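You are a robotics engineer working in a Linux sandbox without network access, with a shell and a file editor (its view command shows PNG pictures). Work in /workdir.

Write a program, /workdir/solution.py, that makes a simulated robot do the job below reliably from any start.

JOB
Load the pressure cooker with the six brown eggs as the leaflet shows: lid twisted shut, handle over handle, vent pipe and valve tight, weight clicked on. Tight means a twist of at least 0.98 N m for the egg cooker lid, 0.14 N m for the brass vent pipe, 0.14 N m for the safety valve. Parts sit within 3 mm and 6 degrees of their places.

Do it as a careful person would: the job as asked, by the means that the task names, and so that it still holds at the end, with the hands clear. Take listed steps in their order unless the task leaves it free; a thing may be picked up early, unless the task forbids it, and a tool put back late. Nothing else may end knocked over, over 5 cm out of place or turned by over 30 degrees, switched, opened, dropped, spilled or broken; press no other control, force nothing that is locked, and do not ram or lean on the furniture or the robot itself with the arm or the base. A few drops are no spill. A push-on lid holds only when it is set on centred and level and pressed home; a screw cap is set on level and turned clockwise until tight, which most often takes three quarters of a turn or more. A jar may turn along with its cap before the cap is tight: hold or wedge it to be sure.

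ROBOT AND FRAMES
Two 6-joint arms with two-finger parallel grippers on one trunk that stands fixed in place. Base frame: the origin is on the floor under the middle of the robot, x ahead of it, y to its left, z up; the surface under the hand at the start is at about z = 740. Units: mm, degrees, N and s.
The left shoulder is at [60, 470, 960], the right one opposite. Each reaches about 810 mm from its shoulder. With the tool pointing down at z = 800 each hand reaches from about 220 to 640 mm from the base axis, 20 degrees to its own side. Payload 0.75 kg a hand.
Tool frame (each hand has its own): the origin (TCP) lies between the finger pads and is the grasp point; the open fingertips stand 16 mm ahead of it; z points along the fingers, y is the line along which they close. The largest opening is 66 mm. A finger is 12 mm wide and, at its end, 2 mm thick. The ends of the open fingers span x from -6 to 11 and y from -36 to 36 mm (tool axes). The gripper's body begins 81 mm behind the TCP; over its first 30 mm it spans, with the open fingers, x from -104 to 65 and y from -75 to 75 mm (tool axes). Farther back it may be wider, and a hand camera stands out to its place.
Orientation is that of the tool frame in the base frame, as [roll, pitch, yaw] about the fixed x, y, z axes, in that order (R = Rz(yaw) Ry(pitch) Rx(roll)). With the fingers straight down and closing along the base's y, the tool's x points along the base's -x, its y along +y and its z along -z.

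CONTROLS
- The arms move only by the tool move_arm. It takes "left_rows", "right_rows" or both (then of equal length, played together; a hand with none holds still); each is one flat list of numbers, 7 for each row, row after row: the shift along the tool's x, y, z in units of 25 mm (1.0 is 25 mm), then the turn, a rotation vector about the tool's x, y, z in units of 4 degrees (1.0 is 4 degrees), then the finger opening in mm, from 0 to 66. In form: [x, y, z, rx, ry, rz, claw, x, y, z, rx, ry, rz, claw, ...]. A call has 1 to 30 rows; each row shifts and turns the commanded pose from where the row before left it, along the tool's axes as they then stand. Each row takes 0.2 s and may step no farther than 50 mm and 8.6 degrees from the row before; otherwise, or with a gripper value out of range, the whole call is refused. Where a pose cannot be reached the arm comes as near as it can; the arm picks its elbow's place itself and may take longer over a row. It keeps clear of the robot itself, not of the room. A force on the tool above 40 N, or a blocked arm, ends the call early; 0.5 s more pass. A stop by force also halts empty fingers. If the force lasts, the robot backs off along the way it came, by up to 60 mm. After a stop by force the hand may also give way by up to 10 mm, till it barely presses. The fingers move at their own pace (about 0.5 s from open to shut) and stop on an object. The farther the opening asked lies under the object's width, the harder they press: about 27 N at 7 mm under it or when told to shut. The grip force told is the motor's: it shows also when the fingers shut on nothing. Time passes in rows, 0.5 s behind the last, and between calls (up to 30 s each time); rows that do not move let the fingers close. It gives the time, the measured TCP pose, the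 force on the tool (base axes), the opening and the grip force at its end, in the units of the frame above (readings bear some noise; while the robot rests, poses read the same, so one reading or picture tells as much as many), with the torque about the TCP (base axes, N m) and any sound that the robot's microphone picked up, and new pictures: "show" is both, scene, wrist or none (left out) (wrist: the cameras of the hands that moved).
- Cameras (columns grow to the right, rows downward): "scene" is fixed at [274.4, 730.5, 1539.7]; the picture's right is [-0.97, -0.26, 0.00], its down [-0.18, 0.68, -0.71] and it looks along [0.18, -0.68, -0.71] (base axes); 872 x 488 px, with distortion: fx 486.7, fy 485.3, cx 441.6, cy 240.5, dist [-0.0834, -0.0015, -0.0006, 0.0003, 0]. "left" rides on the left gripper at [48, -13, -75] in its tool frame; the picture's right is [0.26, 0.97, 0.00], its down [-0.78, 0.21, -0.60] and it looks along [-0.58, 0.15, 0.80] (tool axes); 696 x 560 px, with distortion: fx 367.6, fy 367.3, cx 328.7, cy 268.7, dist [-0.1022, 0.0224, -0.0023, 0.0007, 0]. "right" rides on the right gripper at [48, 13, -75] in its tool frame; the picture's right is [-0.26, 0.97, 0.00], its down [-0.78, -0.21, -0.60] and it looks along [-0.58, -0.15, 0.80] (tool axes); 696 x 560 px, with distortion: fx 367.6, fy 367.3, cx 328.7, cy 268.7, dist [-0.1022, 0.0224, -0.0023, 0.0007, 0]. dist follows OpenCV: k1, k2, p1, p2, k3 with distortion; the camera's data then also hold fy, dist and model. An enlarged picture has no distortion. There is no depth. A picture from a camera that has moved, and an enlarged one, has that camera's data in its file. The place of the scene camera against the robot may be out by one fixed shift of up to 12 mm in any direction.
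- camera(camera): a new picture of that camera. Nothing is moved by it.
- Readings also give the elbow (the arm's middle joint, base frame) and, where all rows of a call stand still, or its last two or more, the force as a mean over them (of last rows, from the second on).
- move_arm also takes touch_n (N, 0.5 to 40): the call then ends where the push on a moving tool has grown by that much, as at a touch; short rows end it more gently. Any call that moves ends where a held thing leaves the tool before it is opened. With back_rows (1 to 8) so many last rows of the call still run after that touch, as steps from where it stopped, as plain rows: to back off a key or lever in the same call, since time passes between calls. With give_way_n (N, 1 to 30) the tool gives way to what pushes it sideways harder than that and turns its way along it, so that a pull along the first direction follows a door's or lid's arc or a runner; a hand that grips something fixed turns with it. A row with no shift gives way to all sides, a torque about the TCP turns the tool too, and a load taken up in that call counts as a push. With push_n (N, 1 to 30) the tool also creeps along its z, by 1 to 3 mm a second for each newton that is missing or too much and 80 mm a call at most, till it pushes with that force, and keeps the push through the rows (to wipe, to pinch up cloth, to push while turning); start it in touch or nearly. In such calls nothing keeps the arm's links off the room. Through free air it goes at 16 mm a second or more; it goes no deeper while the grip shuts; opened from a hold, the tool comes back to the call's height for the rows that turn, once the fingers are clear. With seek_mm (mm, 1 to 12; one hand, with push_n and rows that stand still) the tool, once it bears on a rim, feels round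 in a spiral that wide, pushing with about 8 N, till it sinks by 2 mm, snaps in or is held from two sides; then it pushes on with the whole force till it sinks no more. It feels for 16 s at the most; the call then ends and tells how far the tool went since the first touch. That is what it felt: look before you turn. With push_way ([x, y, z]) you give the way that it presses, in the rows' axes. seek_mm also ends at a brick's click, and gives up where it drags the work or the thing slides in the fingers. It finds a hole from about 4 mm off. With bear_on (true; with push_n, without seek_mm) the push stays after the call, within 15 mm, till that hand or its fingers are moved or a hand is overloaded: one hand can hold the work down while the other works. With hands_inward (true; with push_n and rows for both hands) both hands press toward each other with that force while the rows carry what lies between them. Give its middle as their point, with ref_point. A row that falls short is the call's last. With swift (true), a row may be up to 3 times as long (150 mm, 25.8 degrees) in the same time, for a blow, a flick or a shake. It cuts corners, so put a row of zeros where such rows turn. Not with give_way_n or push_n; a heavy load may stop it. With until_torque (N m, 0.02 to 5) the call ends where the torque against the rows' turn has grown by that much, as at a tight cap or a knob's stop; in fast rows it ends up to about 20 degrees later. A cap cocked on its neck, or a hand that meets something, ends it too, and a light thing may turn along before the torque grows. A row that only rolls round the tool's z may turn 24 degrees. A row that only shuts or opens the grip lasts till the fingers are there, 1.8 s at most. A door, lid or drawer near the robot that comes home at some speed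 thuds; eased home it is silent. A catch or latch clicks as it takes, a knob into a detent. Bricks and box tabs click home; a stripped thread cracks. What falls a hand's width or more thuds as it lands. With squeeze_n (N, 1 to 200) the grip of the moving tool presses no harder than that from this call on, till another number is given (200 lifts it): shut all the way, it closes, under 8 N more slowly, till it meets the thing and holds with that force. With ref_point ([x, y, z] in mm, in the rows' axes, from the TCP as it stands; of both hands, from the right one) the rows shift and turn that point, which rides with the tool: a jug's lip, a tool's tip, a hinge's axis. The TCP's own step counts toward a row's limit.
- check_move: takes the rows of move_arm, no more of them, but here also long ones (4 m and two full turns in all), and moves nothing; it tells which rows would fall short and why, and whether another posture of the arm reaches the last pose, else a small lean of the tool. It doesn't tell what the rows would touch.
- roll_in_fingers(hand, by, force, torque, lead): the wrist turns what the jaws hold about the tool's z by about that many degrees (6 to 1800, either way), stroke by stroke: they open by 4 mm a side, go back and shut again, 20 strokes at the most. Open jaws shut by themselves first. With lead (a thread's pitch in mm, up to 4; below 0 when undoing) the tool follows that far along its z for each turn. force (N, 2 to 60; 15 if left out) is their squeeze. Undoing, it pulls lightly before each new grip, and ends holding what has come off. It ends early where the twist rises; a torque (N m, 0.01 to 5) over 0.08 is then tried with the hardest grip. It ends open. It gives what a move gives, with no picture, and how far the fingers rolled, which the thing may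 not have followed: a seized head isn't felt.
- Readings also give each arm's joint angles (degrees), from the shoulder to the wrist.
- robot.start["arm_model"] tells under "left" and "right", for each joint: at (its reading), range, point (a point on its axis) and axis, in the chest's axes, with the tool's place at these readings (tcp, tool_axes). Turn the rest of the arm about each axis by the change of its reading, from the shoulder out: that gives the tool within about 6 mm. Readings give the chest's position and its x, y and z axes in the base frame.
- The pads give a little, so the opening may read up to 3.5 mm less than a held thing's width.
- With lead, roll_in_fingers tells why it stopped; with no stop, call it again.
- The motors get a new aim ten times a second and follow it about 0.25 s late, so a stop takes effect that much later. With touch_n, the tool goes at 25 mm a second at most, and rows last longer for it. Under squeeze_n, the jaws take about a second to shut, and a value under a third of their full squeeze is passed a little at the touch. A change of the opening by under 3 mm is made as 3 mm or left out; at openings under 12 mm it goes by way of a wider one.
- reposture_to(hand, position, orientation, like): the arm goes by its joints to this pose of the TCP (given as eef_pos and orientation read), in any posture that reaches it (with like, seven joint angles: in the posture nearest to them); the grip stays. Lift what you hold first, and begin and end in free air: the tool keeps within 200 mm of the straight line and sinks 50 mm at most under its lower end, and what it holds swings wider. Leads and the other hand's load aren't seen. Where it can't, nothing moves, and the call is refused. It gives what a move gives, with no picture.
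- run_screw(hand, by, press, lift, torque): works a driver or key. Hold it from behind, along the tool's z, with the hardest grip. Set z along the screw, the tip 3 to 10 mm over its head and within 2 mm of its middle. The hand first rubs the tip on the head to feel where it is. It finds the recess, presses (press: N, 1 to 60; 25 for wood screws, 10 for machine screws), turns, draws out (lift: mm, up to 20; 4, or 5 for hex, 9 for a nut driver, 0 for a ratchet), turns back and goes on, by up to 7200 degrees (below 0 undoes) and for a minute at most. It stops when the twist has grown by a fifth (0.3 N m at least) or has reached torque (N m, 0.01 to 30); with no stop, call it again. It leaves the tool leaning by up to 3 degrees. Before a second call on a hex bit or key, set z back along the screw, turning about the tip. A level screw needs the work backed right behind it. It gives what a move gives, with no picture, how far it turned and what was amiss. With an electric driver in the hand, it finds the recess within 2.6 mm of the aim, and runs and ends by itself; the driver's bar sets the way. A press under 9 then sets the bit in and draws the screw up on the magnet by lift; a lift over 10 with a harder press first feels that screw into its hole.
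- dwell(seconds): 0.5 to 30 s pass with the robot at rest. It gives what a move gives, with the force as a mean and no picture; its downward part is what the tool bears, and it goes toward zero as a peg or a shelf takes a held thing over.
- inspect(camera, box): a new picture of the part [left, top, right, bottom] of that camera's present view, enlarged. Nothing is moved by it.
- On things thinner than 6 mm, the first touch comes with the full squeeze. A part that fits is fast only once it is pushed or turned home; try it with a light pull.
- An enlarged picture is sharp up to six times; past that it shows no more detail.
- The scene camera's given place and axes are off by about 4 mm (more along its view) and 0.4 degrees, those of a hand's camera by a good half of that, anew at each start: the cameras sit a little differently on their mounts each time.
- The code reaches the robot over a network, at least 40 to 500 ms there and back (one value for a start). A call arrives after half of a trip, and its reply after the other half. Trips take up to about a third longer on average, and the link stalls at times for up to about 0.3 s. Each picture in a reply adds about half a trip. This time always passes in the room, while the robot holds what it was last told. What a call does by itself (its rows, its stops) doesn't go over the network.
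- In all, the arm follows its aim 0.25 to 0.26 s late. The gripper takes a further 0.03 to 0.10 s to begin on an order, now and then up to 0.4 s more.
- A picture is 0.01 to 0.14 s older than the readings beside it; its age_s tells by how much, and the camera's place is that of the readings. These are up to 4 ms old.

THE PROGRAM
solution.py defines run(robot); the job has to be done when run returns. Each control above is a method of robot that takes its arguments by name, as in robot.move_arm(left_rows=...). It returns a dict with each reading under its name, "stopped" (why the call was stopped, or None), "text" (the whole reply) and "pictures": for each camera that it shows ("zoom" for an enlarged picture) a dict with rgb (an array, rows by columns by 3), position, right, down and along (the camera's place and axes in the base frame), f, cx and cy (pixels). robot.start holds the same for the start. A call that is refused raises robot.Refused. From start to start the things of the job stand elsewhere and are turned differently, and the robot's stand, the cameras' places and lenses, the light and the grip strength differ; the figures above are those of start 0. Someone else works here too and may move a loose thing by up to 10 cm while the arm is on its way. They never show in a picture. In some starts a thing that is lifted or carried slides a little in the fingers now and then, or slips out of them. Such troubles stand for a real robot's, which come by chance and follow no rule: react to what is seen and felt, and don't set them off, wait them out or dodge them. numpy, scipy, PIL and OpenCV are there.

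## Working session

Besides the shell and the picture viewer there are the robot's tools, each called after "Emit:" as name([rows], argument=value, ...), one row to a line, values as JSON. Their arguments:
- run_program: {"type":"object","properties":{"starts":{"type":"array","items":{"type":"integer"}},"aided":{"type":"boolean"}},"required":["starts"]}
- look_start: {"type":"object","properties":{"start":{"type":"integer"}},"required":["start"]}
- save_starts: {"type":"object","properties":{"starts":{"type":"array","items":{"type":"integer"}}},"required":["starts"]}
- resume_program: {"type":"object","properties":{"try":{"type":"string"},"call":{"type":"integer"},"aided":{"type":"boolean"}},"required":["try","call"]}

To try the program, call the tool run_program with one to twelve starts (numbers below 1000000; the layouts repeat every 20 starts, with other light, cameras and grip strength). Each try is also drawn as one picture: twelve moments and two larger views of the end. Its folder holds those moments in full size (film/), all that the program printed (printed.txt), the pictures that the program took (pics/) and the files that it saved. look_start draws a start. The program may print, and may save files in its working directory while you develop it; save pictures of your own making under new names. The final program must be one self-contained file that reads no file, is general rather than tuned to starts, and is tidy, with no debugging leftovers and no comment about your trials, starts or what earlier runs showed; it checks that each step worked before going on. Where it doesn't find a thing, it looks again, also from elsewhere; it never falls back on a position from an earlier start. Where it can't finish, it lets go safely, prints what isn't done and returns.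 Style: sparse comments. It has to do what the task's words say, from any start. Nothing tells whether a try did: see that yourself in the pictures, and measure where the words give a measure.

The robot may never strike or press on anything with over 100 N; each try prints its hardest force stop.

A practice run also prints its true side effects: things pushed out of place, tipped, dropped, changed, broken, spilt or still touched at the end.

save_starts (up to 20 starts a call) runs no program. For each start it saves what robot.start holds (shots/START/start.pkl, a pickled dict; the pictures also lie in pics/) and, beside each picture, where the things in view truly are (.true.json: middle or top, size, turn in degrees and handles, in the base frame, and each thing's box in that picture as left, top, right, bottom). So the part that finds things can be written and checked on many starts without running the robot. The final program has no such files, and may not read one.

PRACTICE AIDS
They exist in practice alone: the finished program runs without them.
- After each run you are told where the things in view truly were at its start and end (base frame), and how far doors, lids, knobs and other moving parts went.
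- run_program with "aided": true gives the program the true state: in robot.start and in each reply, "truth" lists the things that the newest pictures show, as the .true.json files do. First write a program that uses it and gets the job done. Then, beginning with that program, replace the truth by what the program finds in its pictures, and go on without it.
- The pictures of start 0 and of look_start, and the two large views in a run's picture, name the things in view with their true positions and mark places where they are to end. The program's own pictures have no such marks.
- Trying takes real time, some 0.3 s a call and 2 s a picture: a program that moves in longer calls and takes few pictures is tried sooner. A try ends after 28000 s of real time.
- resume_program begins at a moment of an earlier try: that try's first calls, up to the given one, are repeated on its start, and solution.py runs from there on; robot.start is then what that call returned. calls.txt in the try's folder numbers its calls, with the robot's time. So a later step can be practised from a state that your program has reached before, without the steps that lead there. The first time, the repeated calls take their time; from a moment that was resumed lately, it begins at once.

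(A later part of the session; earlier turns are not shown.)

```bash
cd /workdir && cat src/a_base.py src/b_shapes.py src/c_picture.py src/z_run.py dbg.py whole.py build.py res.sh
```

```text
"""Load the pressure cooker: rack, six eggs, lid, vent pipe, safety valve, weight.

The hand cameras fit edge models of the parts. One Kalman filter holds the parts'
poses together with the arms' joint offsets and camera mounts. Units: mm, degrees.
"""
from collections import namedtuple
from contextlib import suppress
from functools import partial
from itertools import product

import cv2
import numpy as np
from scipy.spatial import ConvexHull
from scipy.spatial.transform import Rotation

UP = np.array([0.0, 0.0, 1.0])
BOARD = 752.0
STEEP = 36.0
RED, YELLOW, BLACK = (1, -1, 0), (0, 1, -1), (-1, 0, 0.5)


class Trouble(Exception):
    """A step could not be finished."""


class Mishap(Trouble):
    """Something went wrong that another attempt may put right."""


# ---------------------------------------------------------------- geometry

def rot(vector):
    return cv2.Rodrigues(np.radians(np.asarray(vector, float)))[0]


def frame(place=(0, 0, 0), axes=np.eye(3)):
    pose = np.eye(4)
    pose[:3, :3], pose[:3, 3] = axes, place
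    return pose


def flat(place, yaw=0.0):
    return frame(place, rot(yaw * UP))


def down(place, yaw, lean=0.0):
    """Tool pointing down with its -x along yaw; lean swings the tip towards yaw."""
    return frame(place, rot(yaw * UP) @ rot([0, 180 - lean, 0]))


def moved(pose, shift):
    return frame(pose[:3, 3] + shift, pose[:3, :3])


def nudged(pose, twist):
    return frame(pose[:3, 3] + twist[:3], rot(twist[3:]) @ pose[:3, :3])


def turned(pose, centre, vector):
    return frame(centre, rot(vector)) @ moved(pose, -np.asarray(centre))


def between(start, end):
    turn = Rotation.from_matrix(end[:3, :3] @ start[:3, :3].T).as_rotvec(degrees=True)
    return np.r_[end[:3, 3] - start[:3, 3], turn]


def apply(pose, points):
    return np.asarray(points, float) @ pose[:3, :3].T + pose[:3, 3]


def lever(offset):
    """Refers a twist to a point that lies `offset` farther on."""
    matrix = np.eye(6)
    matrix[:3, 3:] = np.radians(np.cross(np.eye(3), offset)).T
    return matrix


def both(axes):
    return np.kron(np.eye(2), axes)


def heading(angle):
    return np.array([np.cos(np.radians(angle)), np.sin(np.radians(angle)), 0.0])


def bearing(vector):
    return np.degrees(np.arctan2(vector[1], vector[0]))


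def wrap(angle, period=360):
    return (angle + period / 2) % period - period / 2


def tilt(pose):
    return np.degrees(np.arccos(min(1.0, abs(pose[2, 2]))))


def slant(pose):
    """Like tilt, but 180 for what is upside down."""
    return tilt(pose) if pose[2, 2] > 0 else 180 - tilt(pose)


def standoff(pose, back):
    """Where the tool stops on its way to `pose`: over it, or behind it if it leans far."""
    return moved(pose, back * (-pose[:3, 2] if tilt(pose) > STEEP else UP))


def grid(half, step):
    line = np.arange(-(half // step), half // step + 1) * step
    return np.stack([*np.meshgrid(line, line), np.zeros((len(line),) * 2)], -1).reshape(-1, 3)


def span(vector):
    return float(np.hypot(vector[0], vector[1]))


def within_table(place):
    return 260 < place[0] < 740 and abs(place[1]) < 560


inverse = np.linalg.inv
norm = np.linalg.norm


# ---------------------------------------------------------------- shapes

class Solid:
    """Convex piece of a part; `centred` pieces look the same at every yaw."""

    def __init__(self, points, centred=False, drawn=True):
        self.points, self.centred, self.drawn = points, centred, drawn
        hull = ConvexHull(points)
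        self.faces = hull.equations
        self.planes = self.faces[np.unique(self.faces.round(3), axis=0, return_index=True)[1]]
        face, corner = np.nonzero(hull.neighbors > np.arange(len(self.faces))[:, None])
        self.sides = face, hull.neighbors[face, corner]
        self.ends = [points[hull.simplices[face, (corner + k) % 3]] for k in (1, 2)]
        self.sharp = (self.faces[face, :3] * self.faces[self.sides[1], :3]).sum(1) < 0.55
        self.middle = (points.min(0) + points.max(0)) / 2
        self.radius = norm(points - self.middle, axis=1).max()

    def edges(self, eye):
        front = self.faces[:, :3] @ eye + self.faces[:, 3] > 0
        one, other = front[self.sides[0]], front[self.sides[1]]
        shown = ((one != other) | (self.sharp & one)) & self.drawn
        return self.ends[0][shown], self.ends[1][shown]

    def hides(self, eye, points):
        rays = points - eye
        near = norm(np.cross(rays, self.middle - eye), axis=1) < self.radius * norm(rays, axis=1)
        rate = rays[near] @ self.planes[:, :3].T + 1e-12
        cross = -(self.planes[:, :3] @ eye + self.planes[:, 3] + 0.25) / rate
        near[near] = (np.where(rate < 0, cross, 0).max(1, initial=0)
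                      < np.where(rate > 0, cross, 1).min(1, initial=1))
        return near

    def distance(self, points):
        apart = norm(points - self.middle, axis=1) - self.radius
        near = apart < 30
        apart[near] = (points[near] @ self.planes[:, :3].T + self.planes[:, 3]).max(1, initial=-np.inf)
        return apart


class Vessel(Solid):
    """A piece of the pot, whose inside shows through the mouth."""

    def hides(self, eye, points):
        mouth = points + (eye - points) * ((POT_TOP + 0.1 - points[:, 2]) / (eye[2] - points[:, 2]))[:, None]
        inside = np.maximum(norm(mouth[:, :2], axis=1), norm(points[:, :2], axis=1)) < POT_MOUTH + 0.1
        return super().hides(eye, points) & ~(inside & (eye[2] > POT_TOP))

    def distance(self, points):
        return np.maximum(super().distance(points), POT_MOUTH - norm(points[:, :2], axis=1))


class Wire:
    """An edge that hides nothing, such as the lip of a hole."""

    def __init__(self, points, centred=False, closed=True):
        self.centred = centred
        self.ends = (points, np.roll(points, -1, 0)) if closed else (points[:-1], points[1:])

    def edges(self, eye):
        return self.ends


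def lathe(profile, sides=40, at=(0, 0, 0)):
    ring = np.array([heading(a) for a in np.arange(sides) * 360 / sides])
    return np.vstack([r * ring + z * UP + at for r, z in profile])


def bar(x0, x1, half_width, z0, z1, fillet=3.5):
    middle = np.array([x0 + x1, 0, z0 + z1]) / 2
    half = np.array([(x1 - x0) / 2, half_width, (z1 - z0) / 2]) - fillet
    octant = np.array([heading(a) * np.cos(b) + UP * np.sin(b)
                       for a in (0, 30, 60, 90) for b in np.radians([0, 30, 60])] + [UP])
    return np.vstack([middle + np.array([x, y, z]) * (half + fillet * octant)
                      for x in (1, -1) for y in (1, -1) for z in (1, -1)])


POT_TOP, POT_MOUTH = 100.0, 93.0
FLOOR, PLATE, HOLE_RING, KNOB_TOP = 4.0, 18.0, 58.0, 90.0
LID_SEAT, BOSS_TOP, STUD, PIPE_TOP, STAND_TOP = 90.0, 37.7, 8.0, 34.0, 12.0
CENTRE_BOSS, VALVE_BOSS = np.array([[0, 0, BOSS_TOP], [-58.5, 0, BOSS_TOP]])
EGG_RISE = np.linspace(-1.45, 1.45, 21)

# Origins lie on each part's axis: at the foot, but at the egg's middle and under
# the collars of pipe and valve. Handles point along x.
POT = [Vessel(lathe([(101.7, POT_TOP), (101.7, 97)], 96), True),
       Wire(lathe([(POT_MOUTH, POT_TOP + 0.3)], 96), True),
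       Vessel(lathe([(94.4, 98), (94.4, 5), (93, 1.5), (90, 0)], 96), True),
       Solid(bar(95, 224, 14, 66.8, 82.8)), Solid(bar(-127.2, -93, 29.1, 68.7, 82.8))]
RACK = [Solid(lathe([(88, PLATE), (88, PLATE - 2)], 96), True),
        Solid(lathe([(8.7, KNOB_TOP), (10.2, 89.3), (10.8, 87.7), (10.8, 73)]), True),
        Solid(lathe([(4, PLATE), (4, 73)], 12), True, drawn=False),
        Solid(lathe([(82, 0), (82, 1)], 24), True, drawn=False),
        *[Wire(lathe([(16.7, PLATE + 0.1)], at=HOLE_RING * heading(a))) for a in range(0, 360, 60)]]
LID = [Solid(lathe([(107.2, 0), (107.2, 12.7), (90, 21), (60, 27.5), (30, 30)], 96), True),
       Solid(lathe([(11, 28), (11, BOSS_TOP)]), True), Wire(lathe([(5.1, BOSS_TOP + 0.1)]), True),
       Solid(lathe([(12, -13.5), (12, 0)], at=VALVE_BOSS)), Wire(lathe([(5.9, 0.1)], at=VALVE_BOSS)),
       Solid(bar(49, 137, 13.4, 29.5, 52.8)), Solid(bar(108, 225, 14.2, 14, 36))]
EGG = [Solid(lathe(zip(21.5 * np.cos(EGG_RISE) * (1 - 0.07 * np.sin(EGG_RISE)), 28 * np.sin(EGG_RISE)), 32), True)]
PIPE = [Solid(lathe([(11.65, 0), (11.65, 12)]), True), Solid(lathe([(4, -STUD), (4, 0)], 24), True),
        Solid(lathe([(4.15, 12), (4.15, 29.5), (2.9, PIPE_TOP)], 24), True)]
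VALVE = [Solid(lathe([(13.6, 0), (13.6, 14)], 6)), Solid(lathe([(5, -STUD), (5, 0)], 24), True),
         Solid(lathe([(4.1, 14), (4.1, 16)], 24), True)]
WEIGHT = [Solid(lathe([(14, 0), (14, 23)]), True), Solid(lathe([(14, 23), (14, 27.8), (9, 36)]), True),
          Wire(lathe([(4.7, -0.1)]), True)]
STAND = [Solid(lathe([(13.5, -STAND_TOP), (13.5, 0)]), True), Wire(lathe([(5.5, 0.1)]), True)]
WAYS_UP = [rot(yaw * UP) @ rot([0, angle, 0]) for angle in range(0, 181, 15)
           for yaw in np.linspace(0, 360, max(1, round(26 * np.sin(np.radians(angle)))), False)]

# One finger, with y counted outwards from the opening: its outline as the hand's
# camera sees it, and the pieces that block the view.
FINGER_EDGES = np.array([[(13.3, 13.1, -8.9), (8.2, 2.5, 16.2)], [(6.9, 0.2, 17.5), (-0.8, 0, 17.1)],
                         [(-2.6, 0.25, 14.6), (-19.2, 4.75, -32.5)]])
FINGER_BULK = [np.array([(7.9, 0, 17.6), (7.9, 1.9, 17.6), (-1.7, 0, 17.1), (-32, 8, -68), (-30, 80, -68),
                         (19, 6, -45), (14.5, 16, -15)]),
               np.array([(x, y, z) for x, z in ((14, -22), (18, -28), (19, -40), (-20, -55), (0, -22))
                         for y in (7, 42)], float)]


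def on_finger(points, side, gap):
    return (points + [0, gap / 2, 0]) * [1, side, 1]


def hand_points(gap):
    """Points that outline the gripper, for keeping it clear of things."""
    finger = np.array([(x, y, 17.6 - back) for back in range(0, 96, 6)
                       for x in np.linspace(max(-1.7 - 0.35 * back, -27), min(7.9 + 0.24 * back, 24), 3)
                       for y in (0.1 * back, min(2 + 0.42 * back, 7 + 0.3 * back, 30))])
    rail = [(x, y, z) for x in (-25, 25) for y in range(-75, 76, 25) for z in (-81, -111)]
    cameras = [(x, y, z) for x in (-104, -78, -52, 45, 65) for y in (-28, 0, 28) for z in (-78, -111)]
    wrist = lathe([(45, z) for z in range(-130, -251, -30)], 8)
    return np.vstack([on_finger(finger, 1, gap), on_finger(finger, -1, gap), rail, cameras, wrist])


def outline(shape, eye, spacing):
    """The edges seen from `eye`: points, tangents, which of them are centred, and the angle between them."""
    ends = [piece.edges(eye) for piece in shape]
    owner = np.concatenate([np.full(len(a), k) for k, (a, _) in enumerate(ends)])
    start, end = (np.vstack(e) for e in zip(*ends))
    along, rays = end - start, (start + end) / 2 - eye
    lengths = norm(np.cross(along, rays), axis=1) / (rays ** 2).sum(1) + 1e-12
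    total = np.r_[0, np.cumsum(lengths)]
    spacing = min(spacing, total[-1] / 90)
    marks = np.arange(0, total[-1], spacing)
    edge = np.minimum(np.searchsorted(total, marks, 'right') - 1, len(lengths) - 1)
    points = start[edge] + along[edge] * ((marks - total[edge]) / lengths[edge])[:, None]
    shown = np.ones(len(points), bool)
    for k, piece in enumerate(shape):
        if isinstance(piece, Solid):
            shown &= ~piece.hides(eye, points) | (owner[edge] == k)
    edge = edge[shown]
    centred = np.array([piece.centred for piece in shape])[owner[edge]]
    return points[shown], along[edge] / norm(along[edge], axis=1)[:, None], centred, spacing


# ---------------------------------------------------------------- pictures

class Picture:
    """An undistorted hand-camera picture with its edges. Points are in camera axes."""

    PAD, BINS = 50, 12

    def __init__(self, data):
        height, width = data['rgb'].shape[:2]
        lens = np.array([[data['f'], 0, data['cx']], [0, data.get('fy', data['f']), data['cy']], [0, 0, 1]])
        self.focal, self.centre = data['f'], lens[:2, 2] + self.PAD
        self.size = np.array([width, height]) + 2 * self.PAD
        ideal = np.array([[self.focal, 0, self.centre[0]], [0, self.focal, self.centre[1]], [0, 0, 1]])
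        u, v = cv2.initUndistortRectifyMap(lens, np.array(data.get('dist', np.zeros(5)), float), None,
                                           ideal, tuple(self.size), cv2.CV_32FC1)
        self.rgb = cv2.remap(np.ascontiguousarray(data['rgb'], np.uint8), u, v, cv2.INTER_CUBIC,
                             borderMode=cv2.BORDER_REPLICATE)
        self.open = (u > 3) & (v > 3) & (u < width - 4) & (v < height - 4)
        self.open[[0, -1]] = self.open[:, [0, -1]] = False

        smooth = cv2.GaussianBlur(self.rgb.astype(np.float32), (0, 0), 0.8)
        self.tone = 100 * np.log(smooth + 0.3 * smooth[self.open].mean())
        soft = cv2.GaussianBlur(self.tone, (0, 0), 0.7)
        dx, dy = cv2.Sobel(soft, -1, 1, 0) / 8, cv2.Sobel(soft, -1, 0, 1) / 8
        xx, yy, xy = (dx * dx).sum(2), (dy * dy).sum(2), (dx * dy).sum(2)
        strength = np.sqrt((xx + yy + np.hypot(xx - yy, 2 * xy)) / 2)
        angle = np.arctan2(2 * xy, xx - yy) / 2
        self.faint = max(1.3, 2.2 * np.percentile(strength[self.open], 35))
        slopes = [(40 * strength * part(angle)).astype(np.int16) for part in (np.cos, np.sin)]
        edges = cv2.Canny(*slopes, 40 * self.faint, 70 * self.faint, L2gradient=True) > 0
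        self.apart = np.array([
            cv2.distanceTransform(np.uint8(~edges | (np.abs(wrap(np.degrees(angle) - k * 180 / self.BINS, 180)) > 17)),
                                  cv2.DIST_L2, 3) for k in range(self.BINS)])

    def block(self, points):
        blocked = cv2.fillConvexPoly(np.zeros(self.open.shape, np.uint8),
                                     cv2.convexHull(self.pixels(points).astype(np.int32)), 1)
        self.open &= cv2.dilate(blocked, np.ones((9, 9), np.uint8)) == 0

    def pixels(self, points):
        return np.clip(points[..., :2] / np.maximum(points[..., 2:], 1) * self.focal + self.centre, -4000, 4000)

    def cells(self, pixels):
        column, row = np.moveaxis(np.clip(np.rint(pixels).astype(int), 0, self.size - 1), -1, 0)
        return row, column

    def shows(self, points):
        return self.open[self.cells(self.pixels(points))] & (points[..., 2] > 15)

    def normals(self, points, tangents):
        along = self.pixels(points + 0.1 * tangents) - self.pixels(points)
        return along[:, ::-1] * [1, -1] / (norm(along, axis=1)[:, None] + 1e-9)

    def closeness(self, points, normals, reach):
        """1 on an edge that runs the same way, 0 from `reach` pixels off, nan where unseen."""
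        bins = np.rint(np.arctan2(normals[:, 1], normals[:, 0]) / np.pi * self.BINS).astype(int) % self.BINS
        cells = self.cells(self.pixels(points))
        return np.where(self.open[cells], np.maximum(0, 1 - self.apart[(bins, *cells)] / reach), np.nan)

    def offsets(self, points, normals, reach):
        """Distance along each normal to the likeliest edge, nan where there is none."""
        steps = np.arange(-reach - 1, reach + 1.1, 0.5)
        line = self.pixels(points)[:, None] + normals[:, None] * steps[:, None]
        aside = normals[:, None, ::-1] * [1, -1]
        profile = sum(cv2.remap(self.tone, (line + k * aside).astype(np.float32), None, cv2.INTER_LINEAR)
                      for k in (-1.5, 0, 1.5)) / 3
        slope = norm(profile[:, 2:] - profile[:, :-2], axis=2)
        before, here, after, steps = slope[:, :-2], slope[:, 1:-1], slope[:, 2:], steps[2:-2]
        merit = ((here >= before) & (here > after) & (here > self.faint)) * np.minimum(here, 6 * self.faint)
        merit = merit * np.exp(-(steps / reach) ** 2)
        best = np.arange(len(points)), merit.argmax(1)
        bend = np.minimum(before[best] - 2 * here[best] + after[best], -1e-6)
        return np.where(merit[best] > 0, steps[best[1]] + (before[best] - after[best]) / bend / 4, np.nan)

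    def patches(self, tint, angle):
        """Rays to the patches about `angle` wide that stand out in a colour, the clearest first."""
        size, mask = angle * self.focal, np.float32(self.open)
        level = self.tone @ np.float32(tint) * mask
        inner, outer = (cv2.GaussianBlur(level, (0, 0), s) / (cv2.GaussianBlur(mask, (0, 0), s) + 1e-3)
                        for s in (size / 4, size))
        contrast = (inner - outer) * mask
        row, column = np.nonzero((contrast == cv2.dilate(contrast, np.ones((int(2 * size),) * 2))) & (contrast > 5))
        self.contrast = np.sort(contrast[row, column])[::-1]  # dev
        order = np.argsort(-contrast[row, column])
        return np.c_[(np.c_[column, row] - self.centre) / self.focal, np.ones(len(row))][order]



def run(robot):
    Job(robot).work()
"""development hooks: logging, drawing, checkpoints"""
import sys, os, io, time, pickle, numpy as np, cv2
sys.path.insert(0,'/workdir')
import core
from core import *
np.set_printoptions(suppress=True,precision=1,linewidth=220)
SHAPES=['POT','RACK','LID','EGG','PIPE','VALVE','WEIGHT','STAND']
class D: notes=True; jl=[]; n=0; calls=0; im=None; cell=None; verbose=True; robot=None; truth={}; draw=True; save=True; out='.'; lines=[]
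class Pk(pickle.Pickler):
    def persistent_id(s,o):
        if isinstance(o,(Spy,Fake)): return ('robot',)
        if isinstance(o,Picture): return ('none',)
        if isinstance(o,list):
            for n in SHAPES:
                if o is getattr(core,n): return ('shape',n)
        if isinstance(o,Solid):
            for n in SHAPES:
                for i,p in enumerate(getattr(core,n)):
                    if o is p: return ('piece',n,i)
class Un(pickle.Unpickler):
    def persistent_load(s,p):
        if p[0]=='robot': return D.robot
        if p[0]=='none': return None
        return getattr(core,p[1]) if p[0]=='shape' else getattr(core,p[1])[min(p[2],len(getattr(core,p[1]))-1)]
def dump(o,f):
    with open(f,'wb') as h: Pk(h).dump(o)
def load(f):
    with open(f,'rb') as h: return Un(h).load()
def true_pose(t):
    n=t['name']; c=np.array(t['centre'],float); a=t['yaw']+270; z=t['foot_top_z'][0]
    if 'pot' in n: return 'pot',np.r_[(c-48.5*heading(a))[:2],z],a
    if 'lid' in n: return 'lid',np.r_[(c-58.5*heading(a))[:2],z],a
    if 'rack' in n: return 'rack',np.r_[c[:2],z],t['yaw']
    if 'egg' in n: return 'egg',c,0
    if 'pipe' in n: return 'vent pipe',np.r_[c[:2],z+8],t['yaw']
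    if 'valve' in n: return 'safety valve',np.r_[c[:2],z+8],t['yaw']
    if 'weight' in n: return 'weight',np.r_[c[:2],z],0
    return None,None,None
class Fake:
    def __init__(s,reply): s.reply=reply
    def camera(s,**k): return s.reply
class Spy:
    def __init__(s,robot): s.r=robot; s.start=robot.start; s.Refused=robot.Refused
    def __getattr__(s,name):
        f=getattr(s.r,name)
        def call(**k):
            r=f(**k); D.calls+=1
            extra=[l for l in r.get('text','').split('\n') if l and not l.startswith(('left_','right_','chest','clock','stops so far')) and 'joints allow a turn' not in l]
            if name!='camera' and (extra or r.get('stopped')): print(f'   [{D.calls}] {name}',{a:b for a,b in k.items() if 'rows' not in a},'|',r.get('stopped'),'|',' / '.join(extra)[:400])
            if name=='camera' and k['camera']!='scene':
                flush(); D.n+=1; D.last=r
                if D.save: dump((D.cell,k['camera'],r),f'look{D.n:03d}.pkl')
                print(f'  look {D.n} [{D.calls}] {k["camera"]} at',getattr(D.cell,k['camera']).place)
            if name=='inspect' and D.cell.view is not None and 'Arm.enlargement' in str(sys._getframe(1).f_code.co_qualname):
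                flush(); D.n+=1; dump((D.cell,k['camera'],r),f'look{D.n:03d}.pkl'); print(f'  look {D.n} [{D.calls}] zoom {k}')
            if 'truth' in r: D.truth=r['truth']
            return r
        return call
def flush():
    if D.im is not None: cv2.imwrite(f'{D.out}/look{D.n:03d}.jpg',D.im,[1,88])
    D.im=None
    if D.lines and D.verbose: print('     '+'; '.join(D.lines))
    D.lines=[]
def report(w,kind,arm,thing,pic,fit,ok):
    if D.im is None and D.draw: D.im=cv2.resize(pic.rgb[:,:,::-1],None,fx=1.5,fy=1.5,interpolation=cv2.INTER_CUBIC)
    if not fit.count or thing.name=='fingers' and ok and fit.surprise<1: return
    seen,match=fit_last[id(fit)] if id(fit) in fit_last else w.last
    px=(pic.pixels(seen)+.5)*1.5-.5
    if D.draw and (ok or kind=='track'):
        for p,m in zip(px,match): cv2.circle(D.im,tuple(np.rint(p*4).astype(int)),5,((0,255,0) if m else (255,0,0)) if ok else (0,0,255),-1,cv2.LINE_AA,2)
        cv2.putText(D.im,f'{thing.name[:5]} {fit.share:.2f}/{fit.surprise:.0f}',tuple(np.clip(px.mean(0),10,1100).astype(int)),0,.45,(255,255,0) if ok else (0,0,255),1,cv2.LINE_AA)
    st=w.state; w.state=fit.state; p=thing.local if thing.carried else thing.pose; w.state=st
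    txt=f'{"" if kind=="track" else "S:"}{"" if ok else "NO "}{thing.name} {fit.share:.2f}/{fit.surprise:.0f}/{fit.count}'
    if thing.name!='fingers' and (not thing.name.startswith('egg') or kind!='track' or thing.carried): txt+=f' {p[:3,3]}'+(f' {bearing(p[:3,0])%thing.period:.1f}' if thing.period else '')+(f' t{tilt(p):.1f}' if tilt(p)>.6 else '')
    if kind=='tumbled': txt+=f' axis {p[:3,2].round(2).tolist()} merits {sorted([round(float(m),2) for m,_ in w.fitted])[::-1][:5]}'
    if ok or kind!='search' or fit.share>.35: D.lines.append(txt)
fit_last={}
_fit=World.fit
def fit(w,*a,**k):
    r=_fit(w,*a,**k)
    if len(fit_last)>50: 
        for key in list(fit_last)[:30]: del fit_last[key]
    if r.count: fit_last[id(r)]=w.last
    return r
World.fit=fit; World.report=report
def status(c,truth=None):
    flush()
    T=[true_pose(t) for t in (truth or [])]
    for t in c.world.present():
        line=f'   {t.name:13s}{t.place} yaw {t.yaw%(t.period or 360):.1f} tilt {tilt(t.pose):.1f}'
        m=[(norm(p-t.place),p,a) for n,p,a in T if n and t.name.startswith(n)]
        if m: _,p,a=min(m,key=lambda x:x[0]); line+=f'  err {t.place-p}'+(f' {wrap(t.yaw-a,t.period):.1f}' if t.period else '')
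        print(line)
    for a in(c.left,c.right): print('  ',a.side,'off',c.world.state[a.offset].round(2).tolist(),'sd',np.sqrt(np.diag(c.world.cover)[a.offset]).round(2).tolist(),'seat',c.world.state[a.seat])
_follow=Arm.follow
def follow(a,path,touch=None,**k):
    flush(); q0=a.q.copy(); d0=a.drift.copy()
    try: return _follow(a,path,touch,**k)
    finally:
        cmd=a.solve(a.command,a.q)
        if cmd is not None:
            D.jl.append(dict(n=D.calls,side=a.side,q0=q0,q=a.q.copy(),path=np.array(path),cmd=cmd,slack=a.slack.copy(),drift=d0,F=a.force,M=a.moment,load=a.load and a.load.name,touch=touch,J=a.forward(a.q)[1]))
        print(f'   [{D.calls}] {a.side[0]} n{len(path)} at {a.place} lag {getattr(a,"lag",0)} F {a.force} M {a.moment.round(2).tolist()} gap {a.gap}'+('' if touch is None else f' supp {a.support:.1f}'))
Arm.follow=follow
_fingers=Arm.fingers
def fingers(a,o,*r,**k):
    flush(); _fingers(a,o,*r,**k); print(f'   [{D.calls}] {a.side[0]} fingers {o} {k} gap {a.gap} force {a.reply[a.side+"_gripper_force"]} at {a.place}')
Arm.fingers=fingers
OUT=sys.stdout
def say(*a): print(*a); print(*a,file=OUT)
def truth(c,names=None):
    r=D.robot.camera(camera='scene'); flush()
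    for t in r.get('truth',[]):
        n,p,a=true_pose(t)
        if n and (not names or n in names): print('   TRUTH',n,p,a%360,'tilt',t['tilt'],t['foot_top_z'],{k:v for k,v in t.items() if k not in('name','centre','size','yaw','tilt','foot_top_z','box')})
def note(c,tag,thing):
    flush(); line=f'   NOTE {tag}: {thing.name} est {thing.place} yaw {thing.yaw%360:.1f} tilt {tilt(thing.pose):.1f} {np.degrees(thing.pose[:2,2])}'
    if D.truth and D.notes:
        r=D.robot.camera(camera='scene'); T=[(norm(p-thing.place),p,a,t) for t in r['truth'] for n,p,a in [true_pose(t)] if n and thing.name.startswith(n)]
        if T: _,p,a,t=min(T,key=lambda x:x[0]); line+=f' | true {p} yaw {a%360:.0f} tilt {t["tilt"]} z {t["foot_top_z"]} '+str({k:v for k,v in t.items() if k not in('name','centre','size','yaw','tilt','foot_top_z','box')} or '')
    print(line)
Cell.note=note
def main(robot,f,cls,resume=None):
    import contextlib,traceback
    global OUT; OUT=sys.stdout
    with open('log.txt','w') as h, contextlib.redirect_stdout(h):
        t=time.time()
        try: f(begin(robot,cls,resume))
        except Exception: flush(); say(traceback.format_exc()[-700:])
        pickle.dump(D.jl,open('jl.pkl','wb')); D.jl=[]
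        flush(); say(f'calls {D.calls} looks {D.n} cpu {time.process_time():.0f} wall {time.time()-t:.0f}')
def begin(robot,cls=None,resume=None):
    D.robot=Spy(robot); D.truth=robot.start.get('truth'); D.n=0; D.calls=0; D.im=None; D.lines=[]
    if resume and 'look' in resume: D.cell=load(resume)[0]; D.n=int(resume[-7:-4])
    elif resume: D.cell,D.calls,D.n=load(resume)
    else: D.cell=cls(D.robot)
    return D.cell
def check(name):
    flush(); dump((D.cell,D.calls,D.n),f'ck_{name}.pkl'); print(f'== checkpoint {name} call {D.calls}')
def zoom(c,arm,place,half,name):
    r=D.robot.r.camera(camera=arm.side)['pictures'][arm.side] if not hasattr(D,'cam'+arm.side) else getattr(D,'cam'+arm.side)
    if not hasattr(D,'cam'+arm.side): D.calls+=1; setattr(D,'cam'+arm.side,r)
    p=apply(inverse(arm.camera),place); K=np.array([[r['f'],0,r['cx']],[0,r['fy'],r['cy']],[0,0,1]])
    u,v=cv2.projectPoints(p[None],np.zeros(3),np.zeros(3),K,np.array(r['dist'],float))[0].ravel(); h=half*r['f']/p[2]
    box=[int(max(0,u-h)),int(max(0,v-h)),int(min(695,u+h)),int(min(559,v+h))]
    z=D.robot.inspect(camera=arm.side,box=box); pic=z['pictures']['zoom']
    cv2.imwrite(f'zoom_{name}.png',pic['rgb'][:,:,::-1]); dump((c,arm.side,z),f'zoom_{name}.pkl')
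_roll=Arm.roll
def roll(a,deg,*r,**k):
    flush(); q=a.q[5]; ok=_roll(a,deg,*r,**k); cmd=a.solve(a.command,a.q)
    print(f'   [{D.calls}] roll {deg:.0f} {r} {k} ok {ok} turned {q-a.q[5]:.1f} q5 {a.q[5]:.1f} lag5 {cmd[5]-a.q[5]:.2f} M {a.moment.round(2).tolist()} F {a.force} gap {a.gap} grip {a.reply[a.side+"_gripper_force"]} at {a.place} t {a.reply["clock"]}')
    return ok
Arm.roll=roll

def mark(c,steps):
    c.done=13-len(steps); check(f'{c.done:02d}'); say(f'step {c.done} done at t={c.left.reply["clock"]:.0f}/{c.right.reply["clock"]:.0f} attempt {c.attempt}') if c.attempt or not steps else None
Job.mark=mark; Job.done=0
def loud(*a,**k):
    flush(); print(*a,**k)
    if sys.stdout is not OUT: print(f'[{D.calls}]',*a,**k,file=OUT)
core.print=loud
def upgrade(c):
    c.world.arms=[c.left,c.right]; c.world.__dict__.setdefault("dice",np.random.default_rng(0))
    for t in c.world.things:
        if t.name in("pot","lid","rack"): t.solids=[p for p in t.shape if isinstance(p,Solid)]
    return c
_load=load
def load(f):
    o=_load(f); upgrade(o[0] if isinstance(o,tuple) else o); return o
import sys; sys.path.insert(0,'/workdir')
from dbg import *
def run(robot): main(robot,Job.work,Job)
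import glob,sys
s=''.join(open(f).read() for f in sorted(glob.glob('/workdir/src/*.py')))
open('/workdir/core.py','w').write(s)
open('/workdir/final.py','w').write(''.join(l for l in s.splitlines(True) if not l.rstrip().endswith('# dev')))
#!/bin/bash
# res.sh RUN CK [job expr] : makes solution.py resume from a checkpoint
cat > solution.py <<F
import sys; sys.path.insert(0,'/workdir')
from dbg import *
def run(robot): main(robot,${3:-Job.work},Job,'/workdir/runs/$1/ck_$2.pkl')
F
python3 -c "
from dbg import *
print('call',load('/workdir/runs/$1/ck_$2.pkl')[1])"
```

```bash
cd /workdir && ls runs | tail -30 && for r in runs/042_start4[13]; do echo $r; grep -E "NOTE (gripped|lifted|over|set down|left).*egg" $r/log.txt | cut -c1-220; done
```

```text
031_start26
032_start27
032_start28
033_start28
034_start29
034_start30
035_start29
036_start31
036_start32
036_start33
036_start34
036_start35
036_start36
037_start31
038_start33
039_start33
040_start33
041_start33
042_start37
042_start38
042_start39
042_start40
042_start41
042_start42
042_start43
042_start44
042_start45
042_start46
042_start47
042_start48
runs/042_start41
   NOTE gripped: egg est [ 436.3 -260.8  785.2] yaw 1.1 tilt 0.0 [-0. -0.] | true [ 433. -270.  785.] yaw 0 tilt 0 z [757.0, 813.0] 
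   NOTE lifted: egg est [ 437.3 -259.6  829.6] yaw 2.0 tilt 0.4 [0.3 0.3] | true [ 434. -269.  831.] yaw 0 tilt 1 z [802.0, 859.0] 
   NOTE over: egg est [ 424.6 -164.4  846.5] yaw 137.3 tilt 1.1 [-0.8  0.8] | true [ 422. -174.  847.] yaw 0 tilt 1 z [819.0, 875.0] 
   NOTE set down [ 0.9  0.3 -0.2]: egg est [ 424.2 -165.9  790.7] yaw 137.4 tilt 1.2 [-0.8  0.8] | true [ 421. -175.  792.] yaw 0 tilt 1 z [764.0, 820.0] 
   NOTE left True [ 0.2  0.3 -1. ]: egg est [ 423.3 -166.1  789.8] yaw 137.2 tilt 0.6 [-0.6 -0.1] | true [ 421. -176.  791.] yaw 0 tilt 1 z [763.0, 820.0] 
   NOTE gripped: egg est [ 436.8 -325.6  785.1] yaw 1.3 tilt 0.1 [ 0.  -0.1] | true [ 433. -335.  785.] yaw 0 tilt 1 z [756.0, 814.0] 
   NOTE lifted: egg est [ 437.3 -324.2  830.3] yaw 2.2 tilt 1.2 [-1.1 -0.4] | true [ 434. -334.  831.] yaw 0 tilt 2 z [803.0, 860.0] 
   NOTE over: egg est [ 476.9 -149.9  845.3] yaw 2.8 tilt 1.4 [-1.4  0.3] | true [ 475. -160.  846.] yaw 0 tilt 1 z [817.0, 874.0] 
   NOTE set down [ 0.4 -0.3 -0.2]: egg est [ 478.8 -150.7  790.8] yaw 3.2 tilt 1.9 [-1.9  0.2] | true [ 477. -161.  792.] yaw 0 tilt 2 z [763.0, 821.0] 
   NOTE left True [ 1.2  1.3 -0.1]: egg est [ 475.8 -152.4  790.9] yaw 1.8 tilt 1.2 [1.2 0.3] | true [ 474. -162.  791.] yaw 0 tilt 15 z [756.0, 826.0] 
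   NOTE gripped: egg est [ 437.4 -390.6  785.1] yaw 0.1 tilt 0.0 [ 0. -0.] | true [ 433. -400.  785.] yaw 0 tilt 0 z [757.0, 813.0] 
   NOTE lifted: egg est [ 438.8 -388.7  828.7] yaw 0.6 tilt 1.4 [-1.3  0.7] | true [ 434. -398.  830.] yaw 0 tilt 1 z [801.0, 858.0] 
   NOTE over: egg est [487.4 -97.9 846. ] yaw 59.4 tilt 1.5 [-1.2 -0.9] | true [ 486. -108.  847.] yaw 0 tilt 0 z [819.0, 875.0] 
   NOTE set down [1.5 1.7 1.5]: egg est [491.6 -96.5 792.6] yaw 59.6 tilt 2.4 [-1.9 -1.4] | true [ 491. -107.  794.] yaw 0 tilt 1 z [766.0, 822.0] 
   NOTE left True [0.  1.6 1. ]: egg est [491.5 -99.  791.9] yaw 57.4 tilt 1.5 [0.6 1.4] | true [ 491. -109.  791.] yaw 0 tilt 15 z [756.0, 826.0] 
   NOTE gripped: egg est [ 374.3 -261.4  785. ] yaw 0.6 tilt 0.1 [-0.1 -0.1] | true [ 371. -270.  785.] yaw 0 tilt 0 z [757.0, 813.0] 
   NOTE lifted: egg est [ 373.6 -261.2  828.7] yaw 1.1 tilt 1.0 [ 0.9 -0.5] | true [ 371. -270.  829.] yaw 0 tilt 0 z [801.0, 857.0] 
   NOTE over: egg est [452.2 -57.5 846. ] yaw 327.6 tilt 1.8 [-0.  -1.8] | true [452. -66. 846.] yaw 0 tilt 0 z [818.0, 874.0] 
   NOTE set down [ 0.3 -0.1 -0.2]: egg est [452.8 -58.3 790.9] yaw 327.5 tilt 1.8 [-0.2 -1.8] | true [452. -68. 792.] yaw 0 tilt 0 z [763.0, 820.0] 
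   NOTE left True [ 0.2 -0.5 -1.2]: egg est [454.7 -59.2 789.9] yaw 326.8 tilt 0.3 [0.3 0.1] | true [455. -69. 791.] yaw 0 tilt 0 z [763.0, 819.0] 
   NOTE gripped: egg est [ 375.1 -326.3  785.2] yaw 1.0 tilt 0.1 [-0. -0.] | true [ 371. -335.  785.] yaw 0 tilt 0 z [757.0, 813.0] 
   NOTE lifted: egg est [ 376.  -325.9  831.6] yaw 1.3 tilt 1.4 [-0.3 -1.4] | true [ 372. -334.  833.] yaw 0 tilt 1 z [804.0, 861.0] 
   NOTE over: egg est [397.6 -71.3 848. ] yaw 26.7 tilt 1.7 [ 0.9 -1.5] | true [397. -80. 848.] yaw 0 tilt 0 z [820.0, 877.0] 
   NOTE set down [ 0.3 -0.5 -1. ]: egg est [398.4 -70.6 790.5] yaw 26.6 tilt 1.6 [ 0.8 -1.3] | true [398. -79. 791.] yaw 0 tilt 1 z [763.0, 819.0] 
   NOTE left True [ 0.5 -0.5 -1.6]: egg est [399.2 -70.3 789.9] yaw 26.5 tilt 0.2 [-0.2  0. ] | true [398. -79. 791.] yaw 0 tilt 1 z [763.0, 819.0] 
   NOTE gripped: egg est [ 375.7 -391.4  785.2] yaw 1.3 tilt 0.1 [-0.1 -0. ] | true [ 371. -400.  785.] yaw 0 tilt 0 z [757.0, 813.0] 
   NOTE lifted: egg est [ 377.6 -394.1  828.5] yaw 1.4 tilt 0.8 [ 0.  -0.8] | true [ 373. -403.  830.] yaw 0 tilt 1 z [802.0, 859.0] 
   NOTE over: egg est [ 379.5 -123.7  849.6] yaw 27.4 tilt 0.8 [ 0.8 -0. ] | true [ 378. -133.  850.] yaw 0 tilt 1 z [821.0, 878.0] 
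   NOTE set down [0.8 0.3 0.3]: egg est [ 380.3 -123.4  791.7] yaw 26.9 tilt 0.5 [ 0.4 -0.2] | true [ 378. -132.  792.] yaw 0 tilt 1 z [764.0, 821.0] 
   NOTE left True [ 0.8 -0.7 -0.8]: egg est [ 381.9 -122.7  790.2] yaw 26.3 tilt 0.9 [-0.8 -0.5] | true [ 380. -132.  791.] yaw 0 tilt 4 z [761.0, 821.0] 
runs/042_start43
   NOTE gripped: egg est [ 431.7 -268.8  785.1] yaw 0.2 tilt 0.0 [-0. -0.] | true [ 433. -270.  785.] yaw 0 tilt 0 z [757.0, 813.0] 
   NOTE lifted: egg est [ 433.5 -268.9  830.2] yaw 0.0 tilt 0.6 [ 0.3 -0.5] | true [ 435. -270.  831.] yaw 0 tilt 1 z [802.0, 860.0] 
   NOTE over: egg est [ 423.9 -169.2  845.1] yaw 209.7 tilt 1.5 [-0.   1.5] | true [ 426. -170.  846.] yaw 0 tilt 1 z [817.0, 874.0] 
   NOTE set down [-0.1  0.4 -0. ]: egg est [ 423.9 -168.8  790.8] yaw 209.4 tilt 1.2 [0.  1.2] | true [ 426. -171.  792.] yaw 0 tilt 1 z [763.0, 820.0] 
   NOTE left True [ 0.3  0.5 -0.7]: egg est [ 423.8 -169.   790.1] yaw 209.2 tilt 0.9 [-0.8  0.3] | true [ 426. -171.  791.] yaw 0 tilt 2 z [762.0, 820.0] 
   NOTE gripped: egg est [ 432.  -333.2  785. ] yaw 1.2 tilt 0.0 [-0. -0.] | true [ 433. -335.  785.] yaw 0 tilt 0 z [757.0, 813.0] 
   NOTE lifted: egg est [ 433.  -332.2  829.5] yaw 0.6 tilt 0.9 [-0.7  0.5] | true [ 434. -334.  830.] yaw 0 tilt 0 z [802.0, 858.0] 
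   NOTE over: egg est [ 478.8 -155.8  845.7] yaw 0.1 tilt 2.5 [-1.7  1.8] | true [ 481. -158.  847.] yaw 0 tilt 0 z [819.0, 875.0] 
   NOTE set down [ 0.4  0.2 -0.2]: egg est [ 479.9 -155.5  790.8] yaw 360.0 tilt 2.5 [-1.9  1.6] | true [ 482. -158.  792.] yaw 0 tilt 0 z [764.0, 820.0] 
   NOTE left True [-0.5  0.4 -1.2]: egg est [ 477.4 -156.   789.8] yaw 359.2 tilt 0.7 [0.1 0.7] | true [ 480. -158.  791.] yaw 0 tilt 1 z [763.0, 820.0] 
   NOTE gripped: egg est [ 432.5 -397.9  785. ] yaw 0.4 tilt 0.0 [ 0. -0.] | true [ 433. -400.  785.] yaw 0 tilt 1 z [757.0, 814.0] 
   NOTE lifted: egg est [ 434.1 -398.1  830.1] yaw 0.9 tilt 1.4 [-0.8 -1.1] | true [ 435. -400.  831.] yaw 0 tilt 1 z [802.0, 860.0] 
   NOTE over: egg est [ 493.5 -101.5  845.7] yaw 59.5 tilt 0.5 [-0.1 -0.5] | true [ 496. -103.  846.] yaw 0 tilt 1 z [817.0, 874.0] 
   NOTE set down [-0.1  0.2 -0.3]: egg est [ 494.7 -101.   791. ] yaw 59.5 tilt 0.9 [-0.5 -0.7] | true [ 498. -103.  792.] yaw 0 tilt 1 z [764.0, 821.0] 
   NOTE left True [-0.2  1.  -0.6]: egg est [ 493.7 -103.4  790.6] yaw 58.8 tilt 1.4 [-0.4  1.4] | true [ 497. -105.  791.] yaw 0 tilt 11 z [759.0, 824.0] 
   NOTE gripped: egg est [ 369.8 -268.9  785. ] yaw 0.0 tilt 0.1 [-0. -0.] | true [ 371. -270.  785.] yaw 0 tilt 0 z [757.0, 813.0] 
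   NOTE lifted: egg est [ 372.2 -270.2  829.3] yaw 0.1 tilt 0.9 [ 0.7 -0.5] | true [ 374. -271.  830.] yaw 0 tilt 0 z [802.0, 858.0] 
   NOTE over: egg est [457.2 -62.3 847.5] yaw 327.9 tilt 1.7 [ 0.1 -1.7] | true [461. -64. 848.] yaw 0 tilt 0 z [820.0, 876.0] 
   NOTE set down [-0.5  0.8  0.7]: egg est [455.5 -60.3 791.9] yaw 328.0 tilt 1.7 [ 0.  -1.7] | true [459. -62. 793.] yaw 0 tilt 0 z [765.0, 821.0] 
   NOTE left True [-0.7 -0.5 -0.1]: egg est [457.3 -62.3 791. ] yaw 327.1 tilt 1.1 [-1.1 -0. ] | true [461. -64. 791.] yaw 0 tilt 8 z [759.0, 823.0] 
   NOTE gripped: egg est [ 370.5 -333.4  785.1] yaw 1.0 tilt 0.1 [-0. -0.] | true [ 371. -335.  786.] yaw 0 tilt 0 z [757.0, 814.0] 
   NOTE lifted: egg est [ 371.2 -333.7  830.7] yaw 1.1 tilt 0.7 [ 0.2 -0.6] | true [ 372. -335.  832.] yaw 0 tilt 0 z [804.0, 860.0] 
   NOTE over: egg est [401.4 -72.8 845.3] yaw 27.5 tilt 1.4 [ 1.2 -0.8] | true [404. -74. 845.] yaw 0 tilt 1 z [817.0, 874.0] 
   NOTE set down [-0.2  0.5  0.5]: egg est [401.3 -72.3 791.9] yaw 27.2 tilt 1.5 [ 0.9 -1.2] | true [404. -74. 792.] yaw 0 tilt 0 z [764.0, 820.0] 
   NOTE left True [-0.5 -1.1 -0. ]: egg est [402.4 -73.2 791.4] yaw 26.3 tilt 0.9 [-0.8  0.3] | true [405. -75. 791.] yaw 0 tilt 19 z [757.0, 826.0] 
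   NOTE gripped: egg est [ 370.9 -398.3  785. ] yaw 0.6 tilt 0.0 [-0. -0.] | true [ 371. -400.  785.] yaw 0 tilt 0 z [757.0, 813.0] 
   NOTE lifted: egg est [ 373.3 -399.9  829.6] yaw 0.7 tilt 1.5 [ 1. -1.] | true [ 373. -401.  831.] yaw 0 tilt 0 z [803.0, 859.0] 
   NOTE over: egg est [ 385.4 -125.2  847.2] yaw 26.7 tilt 1.7 [ 1.7 -0.3] | true [ 387. -126.  847.] yaw 0 tilt 0 z [819.0, 876.0] 
   NOTE set down [ 0.2 -0.2  1.6]: egg est [ 384.7 -126.5  793. ] yaw 26.6 tilt 1.7 [ 1.7 -0.4] | true [ 387. -128.  794.] yaw 0 tilt 0 z [765.0, 822.0] 
   NOTE left True [ 0.7  0.4 -0.3]: egg est [ 385.8 -124.4  790.8] yaw 26.3 tilt 0.8 [-0.6 -0.5] | true [ 388. -125.  791.] yaw 0 tilt 3 z [762.0, 820.0] 
```

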